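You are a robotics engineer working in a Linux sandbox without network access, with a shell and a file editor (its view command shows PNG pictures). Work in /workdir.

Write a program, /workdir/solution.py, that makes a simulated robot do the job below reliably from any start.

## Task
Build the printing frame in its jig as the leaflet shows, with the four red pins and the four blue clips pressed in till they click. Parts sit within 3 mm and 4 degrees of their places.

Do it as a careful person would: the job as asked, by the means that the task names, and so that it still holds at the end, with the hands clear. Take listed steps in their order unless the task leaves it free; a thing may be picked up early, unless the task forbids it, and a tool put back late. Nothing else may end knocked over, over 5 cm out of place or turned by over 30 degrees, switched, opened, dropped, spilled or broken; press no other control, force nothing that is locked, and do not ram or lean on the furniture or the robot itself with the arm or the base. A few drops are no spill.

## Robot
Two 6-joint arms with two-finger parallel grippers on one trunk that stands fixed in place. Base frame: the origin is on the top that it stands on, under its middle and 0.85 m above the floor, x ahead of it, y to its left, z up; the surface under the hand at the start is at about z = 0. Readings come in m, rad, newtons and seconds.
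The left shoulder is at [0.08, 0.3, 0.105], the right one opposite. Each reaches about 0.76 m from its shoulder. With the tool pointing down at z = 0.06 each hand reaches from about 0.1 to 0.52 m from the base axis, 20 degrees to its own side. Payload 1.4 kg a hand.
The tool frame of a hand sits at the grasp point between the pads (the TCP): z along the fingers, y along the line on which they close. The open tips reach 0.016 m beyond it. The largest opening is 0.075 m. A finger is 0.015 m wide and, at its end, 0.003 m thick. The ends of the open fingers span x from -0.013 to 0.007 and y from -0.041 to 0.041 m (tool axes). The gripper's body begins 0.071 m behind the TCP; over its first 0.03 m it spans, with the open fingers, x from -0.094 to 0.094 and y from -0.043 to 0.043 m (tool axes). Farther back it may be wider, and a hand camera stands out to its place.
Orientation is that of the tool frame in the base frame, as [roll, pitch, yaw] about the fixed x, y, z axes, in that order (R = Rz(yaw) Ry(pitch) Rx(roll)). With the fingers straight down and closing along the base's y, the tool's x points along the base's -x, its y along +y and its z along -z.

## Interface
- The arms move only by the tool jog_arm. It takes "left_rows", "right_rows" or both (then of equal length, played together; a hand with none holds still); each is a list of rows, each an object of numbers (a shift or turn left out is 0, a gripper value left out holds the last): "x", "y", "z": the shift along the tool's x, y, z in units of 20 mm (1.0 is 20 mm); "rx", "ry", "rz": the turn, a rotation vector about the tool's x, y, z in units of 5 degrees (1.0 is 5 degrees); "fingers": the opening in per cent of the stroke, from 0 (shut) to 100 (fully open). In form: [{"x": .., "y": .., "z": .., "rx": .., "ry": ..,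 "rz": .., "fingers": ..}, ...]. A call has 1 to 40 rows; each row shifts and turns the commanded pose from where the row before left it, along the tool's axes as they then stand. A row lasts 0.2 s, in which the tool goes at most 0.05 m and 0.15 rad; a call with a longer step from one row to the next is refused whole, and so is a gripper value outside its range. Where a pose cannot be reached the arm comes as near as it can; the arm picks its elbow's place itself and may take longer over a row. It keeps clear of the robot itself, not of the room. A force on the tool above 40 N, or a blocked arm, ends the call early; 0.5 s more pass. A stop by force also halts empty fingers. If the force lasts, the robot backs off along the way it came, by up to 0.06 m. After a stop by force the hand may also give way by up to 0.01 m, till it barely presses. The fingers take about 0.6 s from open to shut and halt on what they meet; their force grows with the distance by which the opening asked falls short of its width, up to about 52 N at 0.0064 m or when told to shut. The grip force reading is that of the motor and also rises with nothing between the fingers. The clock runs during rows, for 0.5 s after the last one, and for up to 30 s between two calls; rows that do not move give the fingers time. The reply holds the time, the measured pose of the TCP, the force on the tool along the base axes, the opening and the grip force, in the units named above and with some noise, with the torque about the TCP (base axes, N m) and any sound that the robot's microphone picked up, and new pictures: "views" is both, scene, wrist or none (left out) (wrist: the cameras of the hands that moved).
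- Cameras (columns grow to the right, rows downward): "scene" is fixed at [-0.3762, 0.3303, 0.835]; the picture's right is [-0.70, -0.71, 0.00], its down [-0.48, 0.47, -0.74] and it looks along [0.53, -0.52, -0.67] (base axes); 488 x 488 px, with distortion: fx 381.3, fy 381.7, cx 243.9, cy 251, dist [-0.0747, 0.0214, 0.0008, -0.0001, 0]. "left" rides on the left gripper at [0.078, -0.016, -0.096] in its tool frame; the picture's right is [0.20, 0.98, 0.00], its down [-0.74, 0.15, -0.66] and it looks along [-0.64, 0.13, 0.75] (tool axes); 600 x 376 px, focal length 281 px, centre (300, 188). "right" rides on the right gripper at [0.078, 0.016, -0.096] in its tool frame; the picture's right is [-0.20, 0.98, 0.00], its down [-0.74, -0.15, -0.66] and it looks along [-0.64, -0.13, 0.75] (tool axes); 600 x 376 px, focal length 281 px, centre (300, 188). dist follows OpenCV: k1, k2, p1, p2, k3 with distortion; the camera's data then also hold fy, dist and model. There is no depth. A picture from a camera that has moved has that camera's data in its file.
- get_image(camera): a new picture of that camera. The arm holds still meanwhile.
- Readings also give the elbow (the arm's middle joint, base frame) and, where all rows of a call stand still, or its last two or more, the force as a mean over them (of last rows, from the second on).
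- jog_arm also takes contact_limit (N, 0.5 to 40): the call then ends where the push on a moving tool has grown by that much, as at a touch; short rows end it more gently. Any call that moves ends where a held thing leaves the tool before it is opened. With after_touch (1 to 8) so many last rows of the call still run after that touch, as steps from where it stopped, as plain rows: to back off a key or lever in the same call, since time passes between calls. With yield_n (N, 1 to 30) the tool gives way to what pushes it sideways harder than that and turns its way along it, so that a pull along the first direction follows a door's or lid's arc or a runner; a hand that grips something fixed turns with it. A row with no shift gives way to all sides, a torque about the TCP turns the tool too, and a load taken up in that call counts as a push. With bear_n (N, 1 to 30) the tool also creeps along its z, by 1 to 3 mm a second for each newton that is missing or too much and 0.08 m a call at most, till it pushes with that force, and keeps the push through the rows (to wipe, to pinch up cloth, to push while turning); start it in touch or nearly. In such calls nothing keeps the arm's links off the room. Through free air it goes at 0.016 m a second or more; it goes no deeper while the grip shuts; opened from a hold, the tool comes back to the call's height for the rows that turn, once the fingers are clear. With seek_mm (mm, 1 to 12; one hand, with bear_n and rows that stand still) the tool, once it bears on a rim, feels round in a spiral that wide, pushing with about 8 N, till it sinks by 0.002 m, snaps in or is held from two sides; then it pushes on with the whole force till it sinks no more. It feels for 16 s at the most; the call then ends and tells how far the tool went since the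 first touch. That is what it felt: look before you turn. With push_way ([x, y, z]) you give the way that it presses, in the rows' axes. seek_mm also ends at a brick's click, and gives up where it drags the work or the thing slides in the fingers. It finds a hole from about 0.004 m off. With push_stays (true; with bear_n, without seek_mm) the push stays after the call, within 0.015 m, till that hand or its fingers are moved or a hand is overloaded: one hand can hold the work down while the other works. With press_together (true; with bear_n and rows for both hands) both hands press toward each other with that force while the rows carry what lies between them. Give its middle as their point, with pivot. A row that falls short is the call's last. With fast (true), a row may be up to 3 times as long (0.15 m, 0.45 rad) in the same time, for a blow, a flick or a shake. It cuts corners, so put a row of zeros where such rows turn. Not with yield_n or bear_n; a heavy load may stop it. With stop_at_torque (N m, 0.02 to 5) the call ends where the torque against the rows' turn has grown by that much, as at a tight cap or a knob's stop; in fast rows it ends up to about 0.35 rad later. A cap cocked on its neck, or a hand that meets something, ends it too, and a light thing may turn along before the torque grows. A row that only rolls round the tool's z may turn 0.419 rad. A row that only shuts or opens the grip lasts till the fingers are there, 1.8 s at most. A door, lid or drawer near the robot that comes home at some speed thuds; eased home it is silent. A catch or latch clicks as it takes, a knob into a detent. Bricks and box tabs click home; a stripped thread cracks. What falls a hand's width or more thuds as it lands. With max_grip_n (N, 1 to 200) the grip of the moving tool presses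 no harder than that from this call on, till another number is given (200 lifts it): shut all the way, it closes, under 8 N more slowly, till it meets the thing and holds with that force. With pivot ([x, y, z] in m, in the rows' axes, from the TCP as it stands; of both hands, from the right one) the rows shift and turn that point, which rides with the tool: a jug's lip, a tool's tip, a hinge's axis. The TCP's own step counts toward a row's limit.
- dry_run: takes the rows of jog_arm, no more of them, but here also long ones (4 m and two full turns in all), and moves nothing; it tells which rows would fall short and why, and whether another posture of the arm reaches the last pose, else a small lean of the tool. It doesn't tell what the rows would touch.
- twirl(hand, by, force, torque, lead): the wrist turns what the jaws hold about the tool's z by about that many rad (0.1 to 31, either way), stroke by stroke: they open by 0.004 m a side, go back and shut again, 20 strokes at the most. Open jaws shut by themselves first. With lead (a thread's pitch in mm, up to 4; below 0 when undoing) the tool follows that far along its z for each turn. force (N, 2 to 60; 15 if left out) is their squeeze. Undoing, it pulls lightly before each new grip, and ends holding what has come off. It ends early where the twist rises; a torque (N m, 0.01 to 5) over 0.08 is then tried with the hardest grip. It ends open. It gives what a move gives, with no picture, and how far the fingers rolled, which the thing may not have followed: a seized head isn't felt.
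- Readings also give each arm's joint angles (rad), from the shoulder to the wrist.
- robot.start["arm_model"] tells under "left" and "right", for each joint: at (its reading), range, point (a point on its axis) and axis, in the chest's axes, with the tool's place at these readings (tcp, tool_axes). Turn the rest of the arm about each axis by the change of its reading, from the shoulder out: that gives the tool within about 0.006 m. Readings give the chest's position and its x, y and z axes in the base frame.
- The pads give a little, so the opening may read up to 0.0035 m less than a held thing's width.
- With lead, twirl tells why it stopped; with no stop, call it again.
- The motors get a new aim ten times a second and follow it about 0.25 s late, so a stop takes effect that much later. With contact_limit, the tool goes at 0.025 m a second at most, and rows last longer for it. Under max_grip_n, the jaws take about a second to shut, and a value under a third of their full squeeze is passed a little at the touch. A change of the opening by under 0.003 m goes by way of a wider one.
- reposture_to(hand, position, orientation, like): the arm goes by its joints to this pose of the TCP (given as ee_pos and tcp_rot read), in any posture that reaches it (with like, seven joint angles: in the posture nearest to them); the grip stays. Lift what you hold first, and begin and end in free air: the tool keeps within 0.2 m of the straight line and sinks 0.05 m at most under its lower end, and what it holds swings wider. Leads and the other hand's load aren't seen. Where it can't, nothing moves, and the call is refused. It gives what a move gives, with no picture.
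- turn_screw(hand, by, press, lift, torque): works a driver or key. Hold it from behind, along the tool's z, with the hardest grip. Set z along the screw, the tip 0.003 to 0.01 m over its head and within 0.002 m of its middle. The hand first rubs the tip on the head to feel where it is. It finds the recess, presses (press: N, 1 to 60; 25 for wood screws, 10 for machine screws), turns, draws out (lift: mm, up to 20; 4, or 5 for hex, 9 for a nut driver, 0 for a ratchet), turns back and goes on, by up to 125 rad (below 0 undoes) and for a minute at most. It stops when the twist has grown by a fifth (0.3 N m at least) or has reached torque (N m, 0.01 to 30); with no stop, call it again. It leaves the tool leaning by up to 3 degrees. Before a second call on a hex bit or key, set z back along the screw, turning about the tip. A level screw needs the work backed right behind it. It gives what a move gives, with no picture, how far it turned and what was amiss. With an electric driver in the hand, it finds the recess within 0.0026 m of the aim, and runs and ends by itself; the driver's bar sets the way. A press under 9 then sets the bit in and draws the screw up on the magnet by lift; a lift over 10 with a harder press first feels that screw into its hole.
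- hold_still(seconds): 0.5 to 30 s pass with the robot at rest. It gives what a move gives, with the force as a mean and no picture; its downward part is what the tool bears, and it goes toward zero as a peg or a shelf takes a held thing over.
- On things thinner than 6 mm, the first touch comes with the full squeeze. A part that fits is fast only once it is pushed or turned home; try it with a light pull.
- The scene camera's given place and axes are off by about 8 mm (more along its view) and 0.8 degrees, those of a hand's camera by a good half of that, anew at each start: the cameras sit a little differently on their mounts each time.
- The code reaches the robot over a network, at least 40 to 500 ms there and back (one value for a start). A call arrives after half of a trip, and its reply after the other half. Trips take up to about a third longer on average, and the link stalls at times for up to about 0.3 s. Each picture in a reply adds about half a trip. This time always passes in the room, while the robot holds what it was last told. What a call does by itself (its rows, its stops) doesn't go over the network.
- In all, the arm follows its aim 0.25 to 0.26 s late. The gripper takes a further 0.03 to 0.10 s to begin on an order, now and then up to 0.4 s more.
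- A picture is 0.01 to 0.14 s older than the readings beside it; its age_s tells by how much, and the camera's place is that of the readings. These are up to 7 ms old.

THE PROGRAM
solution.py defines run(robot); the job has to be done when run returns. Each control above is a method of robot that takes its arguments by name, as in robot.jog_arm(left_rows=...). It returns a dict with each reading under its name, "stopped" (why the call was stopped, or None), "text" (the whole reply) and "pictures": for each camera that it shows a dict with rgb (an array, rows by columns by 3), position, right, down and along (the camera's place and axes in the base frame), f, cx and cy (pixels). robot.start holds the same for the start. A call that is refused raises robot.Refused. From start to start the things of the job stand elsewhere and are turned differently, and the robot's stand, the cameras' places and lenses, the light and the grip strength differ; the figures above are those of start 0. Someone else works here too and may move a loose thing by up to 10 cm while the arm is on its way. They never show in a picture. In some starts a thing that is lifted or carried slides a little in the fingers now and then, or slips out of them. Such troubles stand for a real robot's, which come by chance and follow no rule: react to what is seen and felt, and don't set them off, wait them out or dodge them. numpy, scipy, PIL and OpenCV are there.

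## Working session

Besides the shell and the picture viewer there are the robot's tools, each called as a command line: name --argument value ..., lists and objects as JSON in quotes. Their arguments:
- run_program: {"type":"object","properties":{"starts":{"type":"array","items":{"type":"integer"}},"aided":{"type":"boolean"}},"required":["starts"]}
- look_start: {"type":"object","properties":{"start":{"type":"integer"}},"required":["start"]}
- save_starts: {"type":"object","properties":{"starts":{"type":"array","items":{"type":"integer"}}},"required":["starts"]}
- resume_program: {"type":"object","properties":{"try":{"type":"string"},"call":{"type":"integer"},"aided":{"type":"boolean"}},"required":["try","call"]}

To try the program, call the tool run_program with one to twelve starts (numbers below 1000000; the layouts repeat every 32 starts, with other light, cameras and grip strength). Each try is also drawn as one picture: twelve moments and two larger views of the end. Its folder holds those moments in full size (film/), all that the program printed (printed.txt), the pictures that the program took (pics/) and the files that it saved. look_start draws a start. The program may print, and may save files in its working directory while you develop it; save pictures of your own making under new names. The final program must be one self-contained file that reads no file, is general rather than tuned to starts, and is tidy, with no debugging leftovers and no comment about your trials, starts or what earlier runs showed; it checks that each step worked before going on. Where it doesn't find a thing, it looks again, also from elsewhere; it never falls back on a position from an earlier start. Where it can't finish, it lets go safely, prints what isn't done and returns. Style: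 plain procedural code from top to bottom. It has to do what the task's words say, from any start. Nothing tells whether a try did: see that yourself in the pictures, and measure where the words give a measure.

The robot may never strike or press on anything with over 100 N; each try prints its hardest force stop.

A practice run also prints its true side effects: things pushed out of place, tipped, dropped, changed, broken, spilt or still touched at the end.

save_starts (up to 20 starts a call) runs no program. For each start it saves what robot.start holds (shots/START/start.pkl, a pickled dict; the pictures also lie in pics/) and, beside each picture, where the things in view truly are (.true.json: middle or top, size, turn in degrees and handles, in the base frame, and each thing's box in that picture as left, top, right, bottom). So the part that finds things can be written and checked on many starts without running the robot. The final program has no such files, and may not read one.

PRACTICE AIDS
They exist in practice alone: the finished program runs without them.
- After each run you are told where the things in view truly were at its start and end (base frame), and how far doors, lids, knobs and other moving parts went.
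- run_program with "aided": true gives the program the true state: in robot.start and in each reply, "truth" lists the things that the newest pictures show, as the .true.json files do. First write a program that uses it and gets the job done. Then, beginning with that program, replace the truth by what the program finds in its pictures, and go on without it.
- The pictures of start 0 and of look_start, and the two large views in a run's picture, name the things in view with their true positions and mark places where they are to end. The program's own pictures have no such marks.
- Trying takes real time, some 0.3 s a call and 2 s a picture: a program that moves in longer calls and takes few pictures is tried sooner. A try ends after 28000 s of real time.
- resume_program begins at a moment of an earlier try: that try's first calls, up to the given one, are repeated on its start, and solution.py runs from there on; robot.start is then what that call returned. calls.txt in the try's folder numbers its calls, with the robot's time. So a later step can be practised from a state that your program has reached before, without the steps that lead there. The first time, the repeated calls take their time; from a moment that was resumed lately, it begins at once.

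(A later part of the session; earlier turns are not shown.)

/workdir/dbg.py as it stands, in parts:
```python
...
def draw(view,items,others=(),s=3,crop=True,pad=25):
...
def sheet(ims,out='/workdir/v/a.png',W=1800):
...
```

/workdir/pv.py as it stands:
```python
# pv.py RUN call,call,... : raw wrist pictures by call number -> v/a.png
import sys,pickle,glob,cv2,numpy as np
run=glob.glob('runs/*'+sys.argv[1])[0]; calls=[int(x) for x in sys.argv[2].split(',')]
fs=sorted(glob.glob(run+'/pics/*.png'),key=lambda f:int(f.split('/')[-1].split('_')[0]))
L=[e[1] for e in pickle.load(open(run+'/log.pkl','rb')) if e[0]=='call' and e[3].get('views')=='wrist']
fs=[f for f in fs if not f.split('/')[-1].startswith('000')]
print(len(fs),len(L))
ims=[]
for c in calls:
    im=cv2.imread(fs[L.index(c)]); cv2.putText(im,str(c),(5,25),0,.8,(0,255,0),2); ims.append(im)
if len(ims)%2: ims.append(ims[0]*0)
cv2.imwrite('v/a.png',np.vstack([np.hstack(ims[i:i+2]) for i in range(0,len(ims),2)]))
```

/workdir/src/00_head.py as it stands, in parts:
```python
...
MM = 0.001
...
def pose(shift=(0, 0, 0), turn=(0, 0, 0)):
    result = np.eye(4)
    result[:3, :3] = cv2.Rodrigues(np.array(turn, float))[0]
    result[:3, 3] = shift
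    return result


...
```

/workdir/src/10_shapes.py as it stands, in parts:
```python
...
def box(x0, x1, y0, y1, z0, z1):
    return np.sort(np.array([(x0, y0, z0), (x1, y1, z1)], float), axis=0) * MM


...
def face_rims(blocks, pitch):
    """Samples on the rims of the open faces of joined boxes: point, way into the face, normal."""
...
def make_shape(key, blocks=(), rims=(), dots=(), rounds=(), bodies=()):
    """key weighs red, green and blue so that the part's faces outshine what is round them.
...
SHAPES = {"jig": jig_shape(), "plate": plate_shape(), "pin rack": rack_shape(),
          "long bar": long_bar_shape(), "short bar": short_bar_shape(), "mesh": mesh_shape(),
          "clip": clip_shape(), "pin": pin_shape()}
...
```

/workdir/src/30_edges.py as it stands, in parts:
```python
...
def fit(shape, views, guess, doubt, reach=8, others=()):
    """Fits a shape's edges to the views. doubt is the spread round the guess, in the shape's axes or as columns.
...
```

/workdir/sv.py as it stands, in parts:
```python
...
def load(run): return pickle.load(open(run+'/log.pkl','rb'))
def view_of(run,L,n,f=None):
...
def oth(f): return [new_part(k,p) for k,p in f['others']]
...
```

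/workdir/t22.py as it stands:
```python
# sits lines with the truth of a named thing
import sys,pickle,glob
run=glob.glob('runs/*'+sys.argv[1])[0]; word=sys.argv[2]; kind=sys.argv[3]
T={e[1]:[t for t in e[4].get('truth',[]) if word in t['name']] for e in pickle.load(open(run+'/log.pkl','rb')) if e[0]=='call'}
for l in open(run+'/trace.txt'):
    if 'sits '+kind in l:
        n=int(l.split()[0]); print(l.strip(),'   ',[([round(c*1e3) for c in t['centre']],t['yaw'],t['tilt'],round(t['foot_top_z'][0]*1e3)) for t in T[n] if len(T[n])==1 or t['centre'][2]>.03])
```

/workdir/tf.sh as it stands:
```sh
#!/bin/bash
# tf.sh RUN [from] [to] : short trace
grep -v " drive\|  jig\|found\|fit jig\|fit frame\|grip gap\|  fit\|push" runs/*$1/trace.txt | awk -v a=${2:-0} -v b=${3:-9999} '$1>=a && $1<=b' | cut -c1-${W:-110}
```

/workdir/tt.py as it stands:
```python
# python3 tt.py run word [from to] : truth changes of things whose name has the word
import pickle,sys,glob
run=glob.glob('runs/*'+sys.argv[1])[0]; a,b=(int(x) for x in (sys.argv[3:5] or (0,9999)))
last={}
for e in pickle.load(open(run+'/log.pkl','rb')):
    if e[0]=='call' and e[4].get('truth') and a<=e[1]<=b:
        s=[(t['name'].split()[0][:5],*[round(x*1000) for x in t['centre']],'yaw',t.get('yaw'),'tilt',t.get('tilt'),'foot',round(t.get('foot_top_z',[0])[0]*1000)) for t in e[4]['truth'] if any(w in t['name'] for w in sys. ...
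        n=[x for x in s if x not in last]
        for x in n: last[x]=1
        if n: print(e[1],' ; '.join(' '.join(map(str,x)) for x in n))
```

```bash
cd /workdir && W=130 ./tf.sh 027_start67 130 300 | grep -v "  at"; python3 tt.py 027_start67 pin,sque 130 300 | cut -c1-210 | head -70
```

```text
132 566s sits short bar False -1.2 0.1 10.6 | -1.0 -0.0 -0.2
135 576s sits short bar True 0.1 0.0 -0.0 | 0.2 0.3 0.1
137 581s sits short bar True -0.1 0.2 -1.0 | 0.2 0.3 0.1
137 581s CHECKPOINT short bar
137 581s plan pin 126 -136 16 tilt 0 right cost 0.9 skew 0 tooltilt 0 open 34 18
138 591s plan pin 127 -135 16 tilt 0 right cost 0.7 skew 0 tooltilt 0 open 34 18
143 602s goal 391 -270 27 seat
154 628s sits pin True -0.1 0.3 0.4 | 0.8 0.3 -0.3
156 632s SOUND snap
159 639s CHECKPOINT pin
159 639s plan pin 218 216 9 tilt 91 right cost 8.7 skew 0 tooltilt 36 open 34 18
160 647s plan pin 218 215 8 tilt 91 right cost 8.6 skew 0 tooltilt 36 open 34 18
166 658s goal 221 -269 27 seat
170 680s sits pin True 0.3 0.1 4.6 | -0.5 -0.7 0.4
172 684s sits pin True -0.3 -0.1 3.4 | -0.1 0.5 -180.0
174 688s press right tilt 12
179 702s SOUND snap
181 708s CHECKPOINT pin
181 708s plan pin 529 122 15 tilt 0 left cost 8.0 skew 0 tooltilt 35 open 34 18
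184 725s plan pin 529 123 16 tilt 0 left cost 7.5 skew 0 tooltilt 35 open 34 18
191 738s goal 394 -40 26 seat
202 762s sits pin True 0.5 -1.3 -1.1 | 0.0 -0.3 -0.2
204 766s sits pin True 0.5 1.2 -0.8 | 1.0 -0.1 139.7
204 766s press left tilt 20
210 780s SOUND snap
212 785s CHECKPOINT pin
213 800s STUCK the left arm has no place to look from
217 846s plan pin 176 253 18 tilt 179 left cost 19.1 skew 20 tooltilt 29 open 34 306
218 859s plan pin 177 254 19 tilt 178 left cost 18.6 skew 20 tooltilt 28 open 34 306
219 868s plan pin 177 253 20 tilt 177 left cost 18.4 skew 0 tooltilt 33 open 34 306
225 885s STUCK something is in the way of the left hand
227 889s plan pin 177 253 20 tilt 177 left cost 19.4 skew 10 tooltilt 17 open 34 306
228 900s plan pin 176 254 20 tilt 177 left cost 19.4 skew 0 tooltilt 38 open 34 306
229 910s plan pin 177 254 20 tilt 177 left cost 18.5 skew 0 tooltilt 27 open 34 306
230 920s plan pin 176 253 20 tilt 175 left cost 18.9 skew 10 tooltilt 25 open 34 306
235 934s STUCK something is in the way of the left hand
237 938s plan pin 176 253 20 tilt 175 left cost 20.8 skew 20 tooltilt 16 open 34 306
238 947s plan pin 175 254 21 tilt 177 left cost 19.1 skew 0 tooltilt 37 open 34 306
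239 958s plan pin 177 254 21 tilt 177 left cost 18.8 skew 0 tooltilt 38 open 34 306
243 972s STUCK something is in the way of the left hand
247 992s plan pin 176 254 18 tilt 179 left cost 20.5 skew 0 tooltilt 34 open 34 306
248 1004s plan pin 177 254 19 tilt 177 left cost 19.8 skew 10 tooltilt 17 open 34 306
249 1017s plan pin 176 254 19 tilt 178 left cost 19.5 skew 10 tooltilt 18 open 34 306
254 1032s goal 267 -66 34 station
260 1051s plan pin 273 -81 28 tilt 108 right cost 15.1 skew 0 tooltilt 13 open 34 306
267 1102s plan pin 269 -75 20 tilt 72 right cost 6.7 skew 0 tooltilt 22 open 34 18
269 1116s plan pin 269 -74 23 tilt 73 right cost 5.5 skew 0 tooltilt 28 open 34 18
275 1129s goal 224 -40 26 seat
278 1142s sits pin True 1.0 -1.3 4.9 | -0.5 0.1 0.5
280 1146s sits pin True -0.3 -1.8 4.7 | -0.4 0.7 -100.3
280 1146s press right tilt 12
293 1175s sits pin False -0.5 -1.8 1.2 | 12.5 1.2 -100.3
293 1175s STUCK the pin did not click
296 1188s sits pin False 0.1 -1.7 1.6 | 14.0 1.0 -100.2
296 1188s plan pin 226 -36 44 tilt 12 right cost 1.3 skew 0 tooltilt 3 open 34 18
297 1192s plan pin 226 -36 44 tilt 12 right cost 1.1 skew 0 tooltilt 2 open 34 18
130 red 219 219 9 yaw 178.0 tilt 91 foot -4 ; red 531 129 17 yaw -22.0 tilt 0 foot 0 ; red 178 258 17 yaw -31.0 tilt 180 foot 0 ; red 131 -133 17 yaw -161.0 tilt 0 foot 0 ; small 237 470 34 yaw -90.0 tilt 28 fo
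142 red 131 -133 17 yaw -160.0 tilt 1 foot 0
143 red 131 -134 50 yaw -160.0 tilt 1 foot 34
144 red 398 -262 75 yaw 160.0 tilt 1 foot 59
145 red 397 -264 60 yaw 159.0 tilt 1 foot 43
146 red 399 -265 59 yaw 159.0 tilt 0 foot 42
147 red 398 -266 59 yaw 159.0 tilt 1 foot 42
148 red 397 -265 59 yaw 159.0 tilt 0 foot 42
149 red 398 -265 59 yaw 159.0 tilt 0 foot 42
150 red 397 -265 60 yaw 159.0 tilt 0 foot 43
151 red 397 -266 60 yaw 159.0 tilt 0 foot 44
152 red 397 -265 61 yaw 159.0 tilt 0 foot 44
154 red 397 -266 43 yaw 159.0 tilt 0 foot 27
155 red 397 -266 41 yaw 159.0 tilt 0 foot 24
156 red 397 -266 35 yaw 159.0 tilt 0 foot 19
158 red 397 -266 35 yaw 159.0 tilt 1 foot 19
165 red 219 219 9 yaw 178.0 tilt 92 foot -4
166 red 220 217 43 yaw 178.0 tilt 91 foot 29
167 red 283 -228 79 yaw 88.0 tilt 30 foot 61
168 red 226 -264 76 yaw 45.0 tilt 1 foot 59
169 red 226 -267 60 yaw 45.0 tilt 1 foot 43
170 red 226 -265 47 yaw 45.0 tilt 2 foot 30 ; red 396 -266 35 yaw 159.0 tilt 0 foot 19
177 red 228 -265 45 yaw 45.0 tilt 9 foot 27
178 red 226 -265 40 yaw 45.0 tilt 1 foot 24
179 red 226 -265 35 yaw 45.0 tilt 1 foot 18
180 red 226 -265 34 yaw 45.0 tilt 0 foot 18
181 red 226 -265 35 yaw 45.0 tilt 0 foot 18
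190 red 531 129 17 yaw -23.0 tilt 0 foot 0
191 red 532 128 56 yaw -23.0 tilt 1 foot 40
192 red 395 -33 71 yaw -63.0 tilt 2 foot 54
193 red 394 -33 64 yaw -63.0 tilt 1 foot 47
194 red 394 -33 58 yaw -63.0 tilt 1 foot 42
195 red 395 -34 63 yaw -64.0 tilt 2 foot 47
196 red 395 -33 58 yaw -64.0 tilt 1 foot 41
197 red 396 -34 63 yaw -63.0 tilt 2 foot 46
198 red 395 -34 61 yaw -63.0 tilt 1 foot 45
199 red 394 -34 63 yaw -64.0 tilt 1 foot 46
200 red 394 -33 58 yaw -64.0 tilt 1 foot 41
201 red 395 -34 61 yaw -63.0 tilt 1 foot 44
202 red 396 -35 42 yaw -63.0 tilt 2 foot 25 ; red 397 -266 36 yaw 159.0 tilt 0 foot 19
203 red 397 -35 42 yaw -63.0 tilt 1 foot 26
209 red 397 -36 42 yaw -63.0 tilt 3 foot 25
210 red 397 -36 34 yaw -63.0 tilt 0 foot 18
212 red 397 -36 35 yaw -63.0 tilt 0 foot 18
218 small 252 470 28 yaw -90.0 tilt 21 foot 0
236 small 253 473 28 yaw -91.0 tilt 21 foot 0
240 small 252 473 33 yaw -91.0 tilt 5 foot 19
243 small 251 473 33 yaw -91.0 tilt 5 foot 19
244 small 250 473 35 yaw -91.0 tilt 0 foot 25
245 small 252 473 28 yaw -91.0 tilt 21 foot 0
254 red 180 259 51 yaw -31.0 tilt 179 foot 35
255 red 274 -78 40 yaw -105.0 tilt 109 foot 24
256 red 277 -78 29 yaw -107.0 tilt 108 foot 13
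257 red 273 -70 23 yaw 171.0 tilt 75 foot 8
274 red 272 -71 23 yaw 173.0 tilt 75 foot 8
275 red 274 -73 57 yaw 172.0 tilt 74 foot 42
276 red 227 -37 75 yaw -170.0 tilt 1 foot 59
277 red 227 -35 62 yaw -171.0 tilt 1 foot 45
278 red 397 -36 35 yaw -64.0 tilt 0 foot 18 ; red 227 -34 49 yaw -170.0 tilt 3 foot 32
284 red 228 -31 48 yaw -171.0 tilt 13 foot 29
285 red 229 -29 47 yaw -172.0 tilt 21 foot 27
286 red 229 -29 46 yaw -172.0 tilt 22 foot 27
287 red 229 -29 46 yaw -173.0 tilt 22 foot 26
288 red 398 -36 35 yaw -64.0 tilt 0 foot 18 ; red 229 -30 46 yaw -173.0 tilt 22 foot 26
290 red 398 -35 35 yaw -64.0 tilt 0 foot 18 ; red 230 -30 45 yaw -174.0 tilt 22 foot 25 ; red 397 -265 36 yaw 159.0 tilt 0 foot 19
292 red 229 -31 44 yaw -174.0 tilt 17 foot 25
293 red 226 -264 35 yaw 45.0 tilt 0 foot 18 ; red 229 -32 45 yaw -174.0 tilt 13 foot 26
```

```bash
cd /workdir && W=130 ./tf.sh 027_start67 296 420 | grep -v "  at"; python3 tt.py 027_start67 pin,bar 276 420 | cut -c1-210 | awk 'NR<=12 || NR%3==0' | head -60; awk '$1>=276 && $1<=293' runs/027_start67/trace.txt | cut -c1-150 | grep -v "grip gap"
```

```text
296 1188s sits pin False 0.1 -1.7 1.6 | 14.0 1.0 -100.2
296 1188s plan pin 226 -36 44 tilt 12 right cost 1.3 skew 0 tooltilt 3 open 34 18
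297 1192s plan pin 226 -36 44 tilt 12 right cost 1.1 skew 0 tooltilt 2 open 34 18
303 1203s goal 224 -40 26 seat
317 1234s sits pin False 0.2 4.6 6.3 | 6.9 -0.1 0.3
331 1262s sits pin False 0.9 4.3 6.8 | 9.1 0.5 0.6
340 1285s sits pin False 0.2 5.0 8.2 | 9.0 -3.7 0.8
351 1306s sits pin False 0.5 3.5 8.4 | 5.7 -4.2 1.2
363 1330s sits pin False 1.7 3.1 9.0 | 7.1 -1.5 0.4
370 1344s sits pin False 0.6 3.5 9.4 | 5.0 -1.0 0.1
380 1363s sits pin False 0.0 4.4 7.0 | 8.4 -0.4 -0.1
394 1393s sits pin False 0.2 4.0 9.6 | 11.8 -0.7 1.0
395 1395s STUCK the pin does not go into its place
276 long 397 -151 32 yaw 90.0 tilt 0 foot 16 ; short 312 -35 28 yaw 180.0 tilt 0 foot 16 ; long 226 -150 32 yaw -90.0 tilt 0 foot 16 ; short 312 -265 28 yaw 0.0 tilt 0 foot 16 ; red 226 -265 35 yaw 45.0 tilt 0 
277 red 227 -35 62 yaw -171.0 tilt 1 foot 45
278 long 227 -150 32 yaw -90.0 tilt 0 foot 16 ; red 397 -36 35 yaw -64.0 tilt 0 foot 18 ; red 227 -34 49 yaw -170.0 tilt 3 foot 32
284 short 312 -34 28 yaw 179.0 tilt 0 foot 16 ; red 228 -31 48 yaw -171.0 tilt 13 foot 29
285 red 229 -29 47 yaw -172.0 tilt 21 foot 27
286 red 229 -29 46 yaw -172.0 tilt 22 foot 27
287 red 229 -29 46 yaw -173.0 tilt 22 foot 26
288 short 313 -34 28 yaw 179.0 tilt 0 foot 16 ; red 398 -36 35 yaw -64.0 tilt 0 foot 18 ; red 229 -30 46 yaw -173.0 tilt 22 foot 26
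290 red 398 -35 35 yaw -64.0 tilt 0 foot 18 ; red 230 -30 45 yaw -174.0 tilt 22 foot 25 ; red 397 -265 36 yaw 159.0 tilt 0 foot 19
291 long 397 -150 32 yaw 90.0 tilt 0 foot 16
292 red 229 -31 44 yaw -174.0 tilt 17 foot 25
293 long 227 -149 32 yaw -90.0 tilt 0 foot 16 ; red 226 -264 35 yaw 45.0 tilt 0 foot 18 ; red 229 -32 45 yaw -174.0 tilt 13 foot 26
305 long 397 -151 36 yaw 90.0 tilt 3 foot 16 ; short 312 -35 39 yaw 180.0 tilt 3 foot 23 ; long 227 -151 39 yaw -90.0 tilt 3 foot 16 ; short 312 -266 29 yaw 0.0 tilt 3 foot 16 ; red 227 -266 35 yaw 45.0 tilt 3 
308 long 398 -150 32 yaw 90.0 tilt 1 foot 16 ; short 313 -35 30 yaw 180.0 tilt 1 foot 16 ; long 227 -151 34 yaw -90.0 tilt 1 foot 16 ; short 312 -266 28 yaw 0.0 tilt 1 foot 16 ; red 227 -266 35 yaw 45.0 tilt 1 
311 long 398 -150 32 yaw 90.0 tilt 2 foot 16 ; short 313 -35 31 yaw 180.0 tilt 2 foot 16 ; long 228 -150 35 yaw -90.0 tilt 1 foot 16 ; short 313 -265 29 yaw 0.0 tilt 1 foot 16 ; red 227 -265 35 yaw 45.0 tilt 1 
315 long 227 -150 34 yaw -90.0 tilt 1 foot 16 ; red 231 -34 51 yaw 173.0 tilt 11 foot 32
318 long 398 -150 33 yaw 90.0 tilt 3 foot 16 ; short 314 -35 35 yaw -180.0 tilt 4 foot 16 ; long 228 -151 40 yaw -90.0 tilt 2 foot 20 ; red 228 -266 39 yaw 45.0 tilt 2 foot 22 ; red 399 -35 36 yaw -63.0 tilt 4 
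321 short 313 -35 34 yaw 180.0 tilt 4 foot 16 ; long 228 -150 40 yaw -90.0 tilt 2 foot 20 ; red 228 -265 39 yaw 45.0 tilt 2 foot 22 ; red 230 -33 54 yaw 172.0 tilt 14 foot 35 ; red 398 -265 37 yaw 159.0 tilt 3 
324 short 312 -35 34 yaw 180.0 tilt 4 foot 16 ; long 227 -151 39 yaw -90.0 tilt 2 foot 19 ; red 228 -266 39 yaw 46.0 tilt 2 foot 22 ; red 397 -35 35 yaw -63.0 tilt 3 foot 18 ; red 229 -34 54 yaw 172.0 tilt 14 f
328 long 227 -150 39 yaw -90.0 tilt 2 foot 19 ; red 228 -265 38 yaw 46.0 tilt 2 foot 22
331 short 313 -265 28 yaw 0.0 tilt 0 foot 16 ; red 227 -265 35 yaw 46.0 tilt 0 foot 18 ; red 397 -35 35 yaw -63.0 tilt 0 foot 18 ; red 229 -34 43 yaw 172.0 tilt 13 foot 24
334 long 398 -150 34 yaw 90.0 tilt 3 foot 16 ; short 313 -34 34 yaw 180.0 tilt 3 foot 17 ; long 228 -149 38 yaw -90.0 tilt 2 foot 17 ; short 313 -265 29 yaw 0.0 tilt 2 foot 17 ; red 228 -264 36 yaw 45.0 tilt 2 
337 long 398 -150 33 yaw 90.0 tilt 2 foot 16
340 short 313 -35 28 yaw -180.0 tilt 0 foot 16 ; red 230 -36 44 yaw 173.0 tilt 13 foot 26
343 short 313 -35 32 yaw -180.0 tilt 3 foot 16 ; red 228 -266 35 yaw 45.0 tilt 1 foot 18 ; red 230 -36 53 yaw 173.0 tilt 12 foot 34
349 red 228 -265 35 yaw 46.0 tilt 1 foot 18
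352 short 312 -34 37 yaw 180.0 tilt 4 foot 19 ; long 227 -149 40 yaw -90.0 tilt 3 foot 19 ; red 228 -264 38 yaw 46.0 tilt 2 foot 21 ; red 397 -35 38 yaw -63.0 tilt 4 foot 21 ; red 230 -34 58 yaw 173.0 tilt 12 f
355 red 230 -34 53 yaw 172.0 tilt 14 foot 34
360 red 230 -35 54 yaw 172.0 tilt 14 foot 35
363 short 313 -266 28 yaw 0.0 tilt 0 foot 16 ; red 228 -266 35 yaw 46.0 tilt 0 foot 18 ; red 230 -34 44 yaw 172.0 tilt 14 foot 25
366 red 230 -35 52 yaw 173.0 tilt 11 foot 33
370 red 229 -35 44 yaw 172.0 tilt 12 foot 26
373 short 314 -36 34 yaw -180.0 tilt 3 foot 17 ; red 228 -266 35 yaw 45.0 tilt 2 foot 19 ; red 398 -36 36 yaw -63.0 tilt 3 foot 19 ; red 231 -35 53 yaw 172.0 tilt 12 foot 35
376 long 398 -151 33 yaw 90.0 tilt 2 foot 16
380 red 230 -35 44 yaw 172.0 tilt 12 foot 25
383 red 230 -36 56 yaw 173.0 tilt 5 foot 38
386 short 314 -36 36 yaw 180.0 tilt 3 foot 18 ; long 228 -151 39 yaw -90.0 tilt 2 foot 18 ; red 399 -36 37 yaw -63.0 tilt 3 foot 20 ; red 232 -35 57 yaw 172.0 tilt 17 foot 38
389 red 232 -35 54 yaw 171.0 tilt 17 foot 35
395 red 231 -35 55 yaw 172.0 tilt 16 foot 35
276 1136s   drive r 31 err 0.3 0.5 0.4 | 0.0 0.2 0.2 dq -0 -0 3 -3 -3 4 bias -1 -0 -0 0 0 -1 way +++--+
276 1136s   fit pin pic 276 q0.86/30 0.2 0.3 -0.2 | 1.4 -0.0 0.1
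276 1136s   fit jig pic 276 q1.00/26 0.8 -0.3 -0.6 | -0.0 -0.0 0.0
276 1136s   fit short bar pic 276 q1.00/105 -0.4 -0.5 -0.0 | 0.0 -0.0 -0.8
276 1136s   at -2.2 -0.2 31.3 | 1.2 -0.1 0.6
277 1138s   drive r 4 err 0.5 0.1 -0.4 | 0.0 -0.1 -0.1 dq -0 -3 0 1 1 -3 bias -1 1 -0 0 0 -0 way +++--+
277 1138s   fit pin pic 277 q0.84/29 0.2 0.3 0.0 | 0.5 -0.1 0.1
277 1138s   fit jig pic 277 q0.95/20 0.6 -0.3 -0.2 | -0.0 0.0 0.0
277 1138s   fit short bar pic 277 q0.99/102 -0.4 -0.3 -0.0 | -0.0 0.0 -0.8
277 1138s   at 0.1 0.2 18.2 | 0.5 0.0 0.1
278 1142s   drive r 10 err 5.3 -0.8 -5.1 | 0.3 1.6 -0.4 dq 8 -4 -9 24 -27 6 bias -1 1 -0 0 0 -0 way +++--+
278 1142s   fit pin pic 278 q0.90/31 0.2 0.6 0.2 | 1.1 -0.1 0.1
278 1142s   fit jig pic 278 q0.90/21 0.6 -0.5 -0.5 | -0.0 0.0 -0.0
278 1142s   fit short bar pic 278 q0.93/97 0.9 -0.4 -0.1 | -0.0 0.0 -0.8
278 1142s   at 1.0 -1.3 4.9 | -0.5 0.1 0.5
278 1142s sits pin True 1.0 -1.3 4.9 | -0.5 0.1 0.5
280 1146s   drive r 7 err -0.8 1.0 1.6 | -0.5 0.1 -0.5 dq -2 7 0 5 0 -1 bias -0 -1 -0 -1 0 0 way ---+--
280 1146s   fit jig pic 280 q1.00/52 -0.2 -0.4 -0.2 | 0.1 -0.0 -0.1
280 1146s   fit pin pic 280 q0.97/56 -0.6 0.2 -0.1 | -0.2 0.0 0.0
280 1146s sits pin True -0.3 -1.8 4.7 | -0.4 0.7 -100.3
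280 1146s press right tilt 12
281 1152s   drive r 14 err -2.4 -0.9 -0.1 | -0.2 -0.5 -0.2 dq -3 2 -5 -5 6 -5 bias 1 -1 1 -0 -1 1 way ----++
281 1152s   fit jig pic 281 q0.93/53 0.2 -0.2 0.0 | 0.0 -0.0 -0.1
282 1154s   drive r 3 err 1.3 0.4 0.9 | -0.0 -0.0 -0.1 dq 0 -4 10 -6 1 -1 bias 0 -0 -1 1 -1 1 way +++--+
283 1156s   drive r 2 err 0.8 0.0 -0.4 | 0.1 -0.1 -0.1 dq 0 -5 4 -1 -2 -1 bias 0 1 -3 2 -1 1 way ++-+-+
284 1158s   drive r 5 err -6.6 -1.2 -2.1 | 0.4 -1.4 -0.2 dq 2 -3 -9 -14 -1 1 bias 0 1 -3 2 -1 1 way +++-++
285 1160s   push 228.0 -26.0 78.1 [1.7, -0.3, 14.1]
286 1161s   push 227.8 -26.2 76.4 [1.4, 0.5, 19.3]
287 1163s   push 227.3 -27.3 74.7 [1.8, -0.5, 23.0]
288 1165s   push 227.4 -28.3 71.3 [1.5, -0.3, 24.7]
289 1167s   push 228.5 -29.0 70.4 [1.9, 0.1, 28.6]
290 1168s   push 228.1 -29.6 69.7 [2.1, -0.5, 31.5]
291 1170s   push 228.0 -30.7 68.7 [2.3, -0.4, 32.6]
293 1175s   drive r 10 err -0.2 0.3 -0.1 | -0.3 -0.1 0.1 dq -2 -0 -0 0 6 -0 bias 0 1 -3 2 -1 1 way ---++-
293 1175s   fit jig pic 293 q0.98/61 0.7 -0.3 0.1 | 0.1 0.0 -0.1
293 1175s   fit pin pic 293 q0.99/56 0.0 -0.1 -3.5 | 6.9 9.0 -0.3
293 1175s sits pin False -0.5 -1.8 1.2 | 12.5 1.2 -100.3
293 1175s STUCK the pin did not click
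```

```bash
cd /workdir && python3 - <<'E'
import json,glob,collections
S=collections.defaultdict(list)
for k in range(32):
    T={}
    for f in glob.glob(f'shots/{k}/pics/*.true.json'):
        d=json.load(open(f))
        for t in (d if isinstance(d,list) else d.get('things',d)):
            if 'centre' in t: T[(t['name'],tuple(t['centre']))]=t
    jig=[t for t in T.values() if t['name']=='frame jig']
    j=jig[0]['centre'] if jig else None
    for t in T.values():
        if not any(w in t['name'] for w in ('pin','clip','bar','yellow')) or 'board' in t['name'] or 'rack' in t['name']:
            S[t['name']].append((k,[round((a-b)*1000) for a,b in zip(t['centre'][:2],j)] if j else None,[round(a*1000) for a in t['centre']],[round(a*1000) for a in t.get('size',[])],t.get('yaw'),t.get('tilt'),t.get('foot_top_z')))
for n,v in S.items():
    print(n,len(v)); 
    for x in v[:3]: print('   ',*x)
E
```

```text
mesh panel board 25
    0 None [387, 145, 16] [240, 270, 32] -90.0 0 [0.0, 0.032]
    1 None [387, 245, 16] [240, 270, 32] -90.0 0 [0.0, 0.032]
    2 None [387, 145, 16] [240, 270, 32] -90.0 0 [0.0, 0.032]
front panel of the first station 14
    0 None [127, -782, 0] [] None None None
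    1 None [127, -682, 0] [] None None None
    2 None [127, -782, 0] [] None None None
sample screen 25
    0 None [425, 470, 13] [360, 440, 25] -90.0 0 [0.0, 0.027]
    2 None [425, 470, 13] [360, 440, 25] -90.0 0 [0.0, 0.027]
    3 None [425, 470, 13] [360, 440, 25] -90.0 0 [0.0, 0.027]
middle panel of the first station 5
    1 None [290, -697, 0] [] None None None
    8 None [290, -697, 0] [] None None None
    9 None [290, -697, 0] [] None None None
back panel of the first station 2
    1 None [446, -701, 0] [] None None None
    9 None [446, -701, 0] [] None None None
small squeegee 8
    6 None [237, 370, 34] [240, 110, 19] -90.0 28 [0.0, 0.068]
    16 [-75, 620] [237, 370, 34] [240, 110, 19] -90.0 28 [0.0, 0.068]
    17 None [187, 320, 34] [240, 110, 19] -90.0 28 [0.0, 0.068]
frame bar board 17
    6 None [351, -560, 4] [270, 340, 8] -90.0 0 [0.0, 0.008]
    10 [39, -310] [351, -360, 4] [270, 340, 8] -90.0 0 [0.0, 0.008]
    13 None [351, -460, 4] [270, 340, 8] -90.0 0 [0.0, 0.008]
frame jig 5
    10 [0, 0] [312, -50, 13] [290, 230, 25] -90.0 0 [0.0, 0.025]
    11 [0, 0] [312, -150, 13] [290, 230, 25] -90.0 0 [0.0, 0.025]
    16 [0, 0] [312, -250, 13] [290, 230, 25] -90.0 0 [0.0, 0.025]
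printing frame leaflet 1
    16 [347, 111] [659, -139, 133] [420, 193, 265] -92.0 0 [0.0, 0.265]
```

```bash
cd /workdir && python3 pv.py 027_start67 217,218,219,230
```

```text
170 170
```

View /workdir/v/a.png

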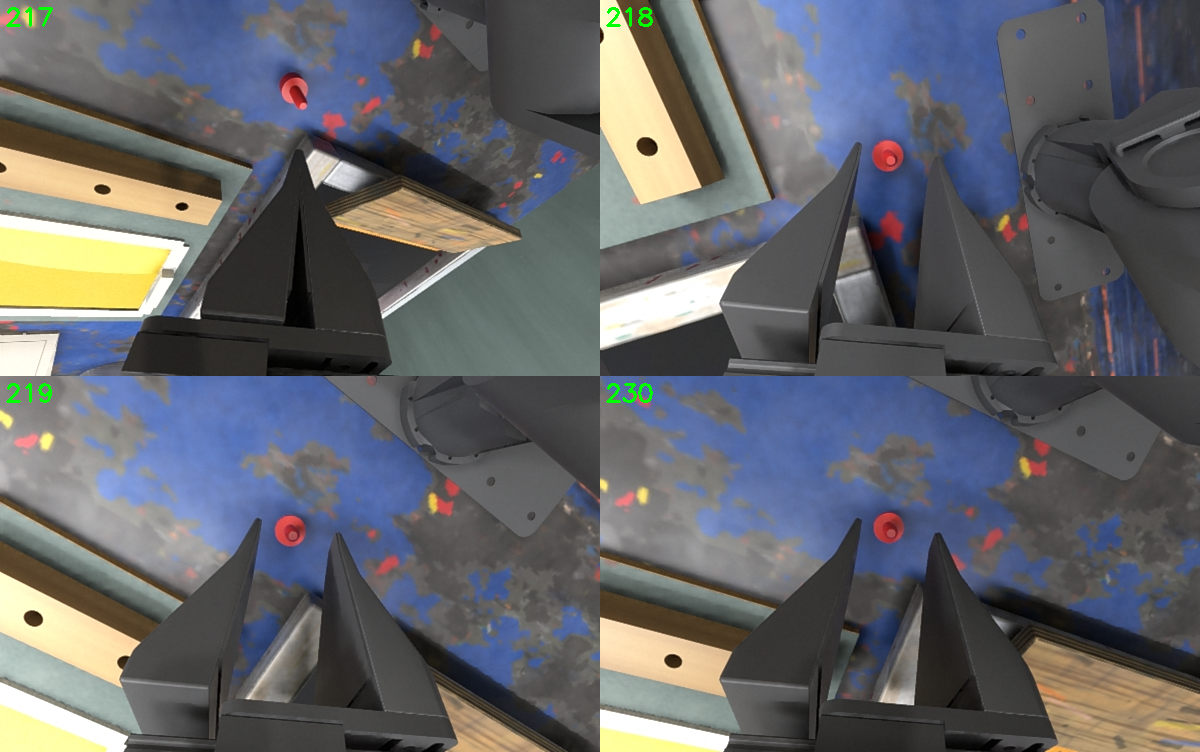

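```bash
cd /workdir && for r in 82 87 66 71 84 90; do echo == $r; python3 t22.py 027_start$r yellow mesh | cut -c1-120 | awk '{$2=""; print}'; done; python3 tt.py 027_start82 yellow,bar 440 455 | cut -c1-250
```

```text
== 82
270  sits mesh False 1.6 -0.6 1.9 | -0.1 -0.9 -0.1 [([313, -249, 48], -90.0, 1, 37)]
274  sits mesh False 1.5 -2.6 0.6 | -0.4 -1.0 0.1 [([312, -249, 48], -91.0, 1, 38)]
279  sits mesh False -5.9 -2.8 2.5 | -0.3 -0.3 -0.5 [([314, -256, 49], -91.0, 1, 40)]
285  sits mesh False 3.8 -1.4 1.0 | -0.6 -0.9 -0.2 [([312, -247, 48], -91.0, 1, 38)]
291  sits mesh False 1.8 -0.7 2.4 | -0.5 -1.2 0.3 [([313, -249, 48], -90.0, 1, 38)]
298  sits mesh False -3.4 1.9 3.4 | -0.8 -0.1 0.1 [([311, -253, 48], -90.0, 1, 39)]
303  sits mesh False 2.9 -0.0 2.6 | -0.3 -1.3 0.1 [([313, -248, 48], -91.0, 1, 37)]
308  sits mesh False 2.2 -0.9 2.2 | -0.3 -1.4 0.6 [([313, -249, 47], -90.0, 2, 37)]
329  sits mesh False 2.2 3.4 3.9 | -0.3 -1.5 0.6 [([314, -249, 48], -90.0, 2, 36)]
333  sits mesh False 1.0 -0.3 3.4 | -2.0 -0.2 0.2 [([317, -250, 48], -90.0, 0, 40)]
337  sits mesh False 1.1 -1.1 5.1 | -0.7 -0.5 0.9 [([317, -251, 49], -90.0, 1, 40)]
341  sits mesh False -0.9 -0.6 5.5 | -0.7 -0.5 0.8 [([317, -252, 49], -90.0, 1, 40)]
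344  sits mesh False 0.1 -0.8 5.7 | -0.4 -0.4 0.7 [([317, -251, 49], -90.0, 1, 40)]
348  sits mesh False 1.4 -1.3 5.4 | -0.4 -0.5 0.7 [([317, -251, 50], -90.0, 2, 40)]
354  sits mesh False -0.2 2.0 5.2 | -0.7 -0.4 0.7 [([314, -253, 49], -90.0, 1, 40)]
359  sits mesh False -4.5 -1.2 5.1 | -0.7 -0.3 0.6 [([317, -255, 49], -90.0, 1, 40)]
378  sits mesh False 2.3 2.1 1.9 | 2.6 -0.2 -0.3 [([317, -249, 48], -90.0, 1, 37)]
382  sits mesh False -1.3 -5.1 2.5 | -0.3 -0.1 -0.5 [([316, -252, 48], -91.0, 0, 40)]
386  sits mesh False -0.3 -3.4 2.2 | -0.8 -0.1 -0.4 [([314, -251, 48], -91.0, 0, 40)]
390  sits mesh False 0.7 0.8 1.9 | 0.1 0.3 0.2 [([310, -250, 47], -90.0, 1, 38)]
393  sits mesh False -0.1 -2.2 2.0 | -0.6 -0.1 0.0 [([313, -251, 48], -91.0, 0, 40)]
396  sits mesh False 0.3 -3.9 2.1 | -0.8 -0.2 -0.5 [([315, -250, 48], -91.0, 0, 40)]
399  sits mesh True -1.7 -1.8 -1.0 | -1.1 0.8 -0.1 [([312, -252, 46], -91.0, 1, 36)]
404  sits mesh False -0.6 0.0 0.4 | 1.3 0.9 -0.6 [([312, -252, 46], -91.0, 1, 36)]
418  sits mesh False -2.6 0.5 1.4 | -0.2 1.0 -0.4 [([311, -253, 46], -90.0, 1, 36)]
421  sits mesh False -1.4 0.3 1.9 | -0.4 0.6 -0.4 [([311, -251, 46], -90.0, 1, 37)]
425  sits mesh False -1.4 0.1 2.2 | -0.4 0.5 -0.5 [([311, -250, 47], -90.0, 1, 38)]
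430  sits mesh False -0.4 0.5 2.0 | -0.3 0.7 -0.3 [([311, -249, 46], -90.0, 1, 37)]
433  sits mesh False -0.3 0.3 2.5 | -0.2 0.3 -0.4 [([311, -249, 47], -90.0, 0, 39)]
438  sits mesh False -0.7 0.5 1.4 | -0.2 0.9 -0.3 [([311, -249, 46], -90.0, 1, 36)]
441  sits mesh False -1.0 0.5 2.1 | -0.3 0.6 -0.4 [([311, -250, 46], -90.0, 1, 37)]
444  sits mesh False 0.6 -1.2 3.1 | -0.6 -0.3 0.0 [([313, -248, 47], -90.0, 0, 39)]
453  sits mesh True -0.5 -0.8 0.5 | -1.1 0.0 -0.6 [([312, -251, 46], -90.0, 1, 36)]
== 87
221  sits mesh False 2.5 -1.2 2.2 | -0.3 -0.4 -0.1 [([313, -248, 47], -90.0, 0, 39)]
224  sits mesh False 1.6 -1.1 2.3 | -0.1 -0.4 -0.2 [([313, -249, 47], -90.0, 1, 39)]
227  sits mesh False 1.5 -0.7 2.5 | -0.1 -0.5 -0.2 [([313, -249, 48], -90.0, 1, 39)]
231  sits mesh False 0.6 2.1 1.6 | 1.0 0.1 -0.4 [([310, -250, 46], -91.0, 1, 37)]
235  sits mesh False 0.2 -0.7 2.7 | 0.3 -0.7 -0.1 [([313, -250, 48], -90.0, 1, 38)]
239  sits mesh False 2.2 -0.9 2.4 | -0.2 -0.4 -0.2 [([313, -248, 47], -90.0, 1, 39)]
242  sits mesh False 0.1 2.2 1.8 | 0.9 0.0 -0.2 [([310, -251, 46], -90.0, 1, 37)]
248  sits mesh False 0.6 -1.0 2.8 | 0.5 -0.6 -0.2 [([313, -250, 48], -90.0, 1, 38)]
271  sits mesh False 2.3 -1.2 2.3 | 0.0 -0.5 -0.3 [([313, -248, 47], -91.0, 1, 39)]
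275  sits mesh False 0.8 -0.7 2.9 | 0.2 -0.5 -0.2 [([313, -250, 48], -91.0, 1, 39)]
278  sits mesh False 0.9 -1.4 2.9 | 0.3 -0.5 0.2 [([314, -250, 48], -90.0, 1, 39)]
282  sits mesh False 0.2 2.8 2.8 | 1.2 0.2 -0.3 [([310, -251, 47], -91.0, 1, 37)]
285  sits mesh False 0.6 -0.9 3.0 | 0.4 -0.6 -0.0 [([313, -250, 48], -90.0, 1, 39)]
289  sits mesh False 1.4 -1.2 2.8 | 0.2 -0.5 -0.1 [([313, -249, 47], -90.0, 1, 39)]
292  sits mesh False 1.5 -0.3 2.9 | 0.1 -0.3 -0.5 [([312, -249, 48], -91.0, 1, 39)]
295  sits mesh False 0.9 -0.6 3.5 | 0.4 -0.3 -0.1 [([313, -250, 48], -91.0, 1, 40)]
318  sits mesh False 3.4 -1.5 1.7 | -0.6 -0.6 0.1 [([313, -247, 47], -90.0, 0, 38)]
322  sits mesh True -1.0 -0.5 0.9 | -0.1 0.3 -0.2 [([312, -252, 46], -91.0, 1, 37)]
327  sits mesh False -0.5 -0.2 -0.0 | 1.0 1.1 -0.4 [([312, -252, 46], -90.0, 1, 36)]
341  sits mesh False -2.4 0.1 1.5 | -0.5 0.8 -0.4 [([312, -252, 46], -91.0, 1, 37)]
345  sits mesh False -2.3 0.0 1.8 | -0.4 0.7 -0.7 [([312, -251, 46], -91.0, 1, 37)]
349  sits mesh False -1.0 0.5 1.3 | -0.4 1.1 -0.4 [([312, -250, 46], -90.0, 1, 36)]
352  sits mesh False -1.6 0.4 1.7 | -0.5 0.9 -0.5 [([312, -250, 46], -90.0, 1, 36)]
357  sits mesh True -0.2 -0.6 -1.0 | -0.2 -0.1 -0.3 [([313, -249, 44], -90.0, 0, 36)]
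362  sits mesh True 0.7 -0.7 -1.8 | 0.4 0.1 -0.2 [([313, -249, 44], -90.0, 0, 36)]
== 66
243  sits mesh True 0.3 0.5 0.2 | 0.5 -0.1 0.1 [([311, -149, 45], 90.0, 1, 36)]
251  sits mesh True 0.8 0.4 -1.3 | 0.5 0.3 0.1 [([311, -149, 44], 90.0, 0, 36)]
== 71
260  sits mesh True -1.3 -0.1 -0.1 | -0.0 -0.2 0.1 [([312, -151, 44], -90.0, 0, 36)]
268  sits mesh True -0.1 -0.5 -2.0 | 0.1 0.3 -0.0 [([312, -151, 44], -90.0, 0, 36)]
== 84
309  sits mesh True -0.1 -0.6 -0.5 | 0.1 0.3 0.1 [([262, -301, 45], -90.0, 1, 36)]
315  sits mesh True -0.6 -0.5 -1.1 | 0.2 0.3 0.1 [([262, -301, 44], -90.0, 0, 36)]
== 90
235  sits mesh True 0.2 0.9 0.4 | 0.4 0.0 0.3 [([311, -250, 44], -90.0, 0, 36)]
240  sits mesh True 0.3 0.2 -1.3 | 0.0 0.2 0.1 [([311, -250, 44], -90.0, 0, 36)]
440 long 397 -249 32 yaw 90.0 tilt 0 foot 16 ; short 311 -134 28 yaw 180.0 tilt 0 foot 16 ; long 226 -249 32 yaw -90.0 tilt 0 foot 16 ; short 312 -365 28 yaw 0.0 tilt 0 foot 16 ; yello 313 -250 60 yaw -90.0 tilt 3 foot 46
441 yello 311 -250 46 yaw -90.0 tilt 1 foot 37
442 yello 310 -248 64 yaw -90.0 tilt 0 foot 56
443 yello 317 -250 61 yaw -90.0 tilt 3 foot 48
444 yello 313 -248 47 yaw -90.0 tilt 0 foot 39
445 yello 312 -249 62 yaw -90.0 tilt 0 foot 54
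447 yello 314 -250 75 yaw -91.0 tilt 0 foot 67
448 yello 312 -251 49 yaw -91.0 tilt 1 foot 40
449 yello 312 -251 46 yaw -90.0 tilt 1 foot 36
```

```bash
cd /workdir && export OMP_NUM_THREADS=1 && cat dbg.py | head -40; sed -n 12,60p sv.py; grep "fit mesh pic [0-9]* [0-9]* [0-9]" runs/027_*/trace.txt
```

```text
import glob,pickle,sys,cv2,numpy as np
np.set_printoptions(precision=4,suppress=True,linewidth=170)
for _f in sorted(glob.glob('/workdir/src/[0-8]*.py')): exec(compile(open(_f).read(),_f,'exec'))
def u8(v): return np.ascontiguousarray(np.clip(v.rgb[...,::-1],0,255).astype(np.uint8))
def draw(view,items,others=(),s=3,crop=True,pad=25):
    im=cv2.resize(u8(view),None,fx=s,fy=s,interpolation=cv2.INTER_CUBIC); A=[]
    for shape,T in items:
        p,n,k,_=edges_of_pieces(view,shape,T,others)
        if not len(p): continue
        px,_=project(view,placed(T,p)); m,t,_=find_edges(view,px,n,k,2); A.append(px)
        for a,mm,tt in zip(px,m,t):
            c=(0,255,0) if tt>.5 and abs(mm)<.9 else (255,0,255) if tt>.5 else (255,255,0)
            cv2.circle(im,tuple(((a+.5)*s*16-8).astype(int)),20,c,-1,cv2.LINE_AA,4)
    if crop and A:
        A=np.vstack(A); lo=np.maximum(A.min(0)-pad,0).astype(int)*s; hi=(A.max(0)+pad).astype(int)*s; im=im[lo[1]:hi[1],lo[0]:hi[0]]
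    return im
def sheet(ims,out='/workdir/v/a.png',W=1800):
    rows=[[]];w=0
    for i in ims:
        i=i[:,:W]
        if w+i.shape[1]>W: rows.append([]);w=0
        rows[-1].append(i);w+=i.shape[1]
    R=[]
    for r in rows:
        H=max(i.shape[0] for i in r); a=np.hstack([cv2.copyMakeBorder(i,0,H-i.shape[0],0,0,0) for i in r]); R.append(cv2.copyMakeBorder(a,0,2,0,W-a.shape[1],0))
    cv2.imwrite(out,np.vstack(R))
class Replay:
    class Refused(Exception): pass
    def __init__(s,run): s.log=pickle.load(open(run+'/log.pkl','rb')); s.start=s.log[0][2]; s.i=0
    def jog_arm(s,**k):
        s.i+=1; return s.log[s.i][2]
def views_of(run):
    """all pictures of a logged run as views, with fresh arms; way from the commanded joint path"""
    rb=Replay(run); arms={n:new_arm(rb,n) for n in('left','right')}; V=[]; lag=[]
    cmd={n:links(a,a.readings)[-1] for n,a in arms.items()}; qa={n:a.readings.copy() for n,a in arms.items()}
    for i,(nm,k,r) in enumerate(rb.log[1:],1):
        for n,a in arms.items():
            if n+'_rows' not in k: continue
            for w in k[n+'_rows']:
                cmd[n]=cmd[n]@pose([w.get(c,0)*.02 for c in 'xyz'],[w.get(c,0)*5*DEG for c in('rx','ry','rz')]); q=plain_joints(a,cmd[n])
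    return v
def oth(f): return [new_part(k,p) for k,p in f['others']]
def overlay(run,L,n,s=2,which='pose'):
    v=view_of(run,L,n); im=cv2.resize(u8(v),None,fx=s,fy=s,interpolation=cv2.INTER_CUBIC)
    for e in L:
        if e[0]=='fit' and e[1]==n:
            f=e[3]; v.tool,v.camera=f['tool'],f['camera']; p,nn,k,_=edges_of_pieces(v,SHAPES[f['kind']],f[which],oth(f))
            if not len(p): continue
            px,_=project(v,placed(f[which],p)); m,t,_=find_edges(v,px,nn,k,2)
            for a,mm,tt in zip(px,m,t):
                c=(0,255,0) if tt>.5 and abs(mm)<.9 else (255,0,255) if tt>.5 else (255,255,0)
                cv2.circle(im,tuple(((a+.5)*s*16-8).astype(int)),18,c,-1,cv2.LINE_AA,4)
    cv2.putText(im,run[5:]+' '+str(n),(5,20),0,.6,(255,255,255)); return im
if __name__=='__main__':
    ims=[]; s=1.5; which='pose'; a=sys.argv[1:]
    if a[0][0]=='-': s=float(a[0][1:]); a=a[1:]
    if a[0]=='guess': which='guess'; a=a[1:]
    for run,ns in zip(a[::2],a[1::2]):
        run=glob.glob('runs/*'+run)[0]; L=load(run); ims+=[overlay(run,L,int(n),s,which) for n in ns.split(',')]
    sheet(ims,W=int(min(len(ims),max(1,1800//int(600*s)))*600*s))
runs/027_start66/trace.txt:251 861s   fit mesh pic 249 250 251 q0.97/645 0.1 0.0 -1.6 | 0.3 0.3 0.2
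runs/027_start71/trace.txt:268 811s   fit mesh pic 266 267 268 q0.98/684 0.1 -0.6 -1.0 | 0.1 0.5 -0.0
runs/027_start81/trace.txt:330 1000s   fit mesh pic 328 329 330 q0.94/619 -1.3 0.1 -1.0 | -0.4 -0.0 -0.1
runs/027_start82/trace.txt:404 1214s   fit mesh pic 402 403 404 q0.96/745 1.3 1.8 0.7 | 2.5 0.4 -0.4
runs/027_start82/trace.txt:453 1346s   fit mesh pic 451 452 453 q0.96/687 -0.3 -0.6 -2.2 | -1.0 -0.7 0.2
runs/027_start84/trace.txt:315 998s   fit mesh pic 312 314 315 q1.00/611 0.6 0.4 0.5 | 0.1 0.2 -0.3
runs/027_start87/trace.txt:327 1141s   fit mesh pic 325 326 327 q0.95/792 1.4 1.7 -0.5 | 1.2 0.9 -0.1
runs/027_start87/trace.txt:362 1248s   fit mesh pic 360 361 362 q0.98/726 -0.5 1.0 -0.3 | 0.5 0.3 0.0
runs/027_start90/trace.txt:240 785s   fit mesh pic 238 239 240 q0.99/732 0.9 -0.5 -0.6 | -0.3 -0.0 -0.1
```

```bash
cd /workdir && export OMP_NUM_THREADS=1 && cat > t35.py <<'E'
from sv import *
def mesh(h=4,t=15,X=105,Y=75,w=14,tw=12.2,tl=29.5,tx=91):
    rim = [box(-X+7, X-7, (Y-w) * s, Y * s, 0, h) for s in (1, -1)]
    rim += [box((X-w) * s, X * s, -Y+7, Y-7, 0, h) for s in (1, -1)]
    rim += [box(tx * s, (tx+tw) * s, -tl, tl, h, t) for s in (1, -1)]
    return make_shape((0, 0, 1), rim + [box(-X+w, X-w, -Y+w, Y-w, 0.5, 1)], face_rims(rim, 4 * MM))
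C=[]
for run,ns in [('66',(249,250,251)),('71',(266,267,268)),('81',(328,329,330)),('84',(312,314,315)),('87',(360,361,362)),('90',(238,239,240))]:
    run='runs/027_start'+run; L=load(run); V=[]
    for n in ns:
        f=[e[3] for e in L if e[0]=='fit' and e[1]==n and e[3]['kind']=='mesh'][-1]; v=view_of(run,L,n,f); v.slack=.2; V.append(v)
    C.append((V,f))
if __name__=='__main__':
  for k in [{},dict(h=3),dict(h=2),dict(t=14),dict(t=16),dict(w=13),dict(w=15),dict(X=104.5,Y=74.5),dict(X=105.5,Y=75.5),dict(tx=92,tw=11.2),dict(tw=11),dict(tl=30.2)]:
    S=mesh(**k); r=[fit(S,V,f['pose'],np.array([2,2,3,30,30,20])*1e-3,4,oth(f)) for V,f in C]
    print(k,'q %.3f'%np.mean([s.quality for s in r]),'z',np.round([s.pose[2,3]*1000-36 for s in r],1))
  V,f=C[5]; sheet([draw(v,[(SHAPES['mesh'],f['pose'])],oth(f),3) for v in V[:2]])
E
python3 t35.py
```

```text
{} q 0.976 z [-1.3 -2.  -1.  -1.1 -1.8 -1.3]
{'h': 3} q 0.917 z [-0.4 -1.1 -0.2 -0.1 -0.9 -0.4]
{'h': 2} q 0.850 z [ 0.7 -0.   0.9  0.9  0.1  0.7]
{'t': 14} q 0.945 z [-1.1 -1.8 -0.9 -1.  -1.6 -1.1]
{'t': 16} q 0.921 z [-1.4 -2.  -1.2 -1.1 -1.9 -1.4]
{'w': 13} q 0.819 z [-2.1 -2.4 -1.6 -2.3 -2.7 -2.3]
{'w': 15} q 0.815 z [-0.1 -0.6 -0.3  0.1 -0.5  0.1]
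{'X': 104.5, 'Y': 74.5} q 0.875 z [-0.1 -0.7 -0.2  0.4 -0.6  0. ]
{'X': 105.5, 'Y': 75.5} q 0.885 z [-2.1 -2.  -1.6 -2.2 -2.2 -2.4]
{'tx': 92, 'tw': 11.2} q 0.869 z [-1.3 -2.1 -1.  -1.1 -1.8 -1.4]
{'tw': 11} q 0.923 z [-1.3 -2.  -1.  -1.1 -1.8 -1.3]
{'tl': 30.2} q 0.974 z [-1.3 -2.  -1.  -1.1 -1.8 -1.3]
```

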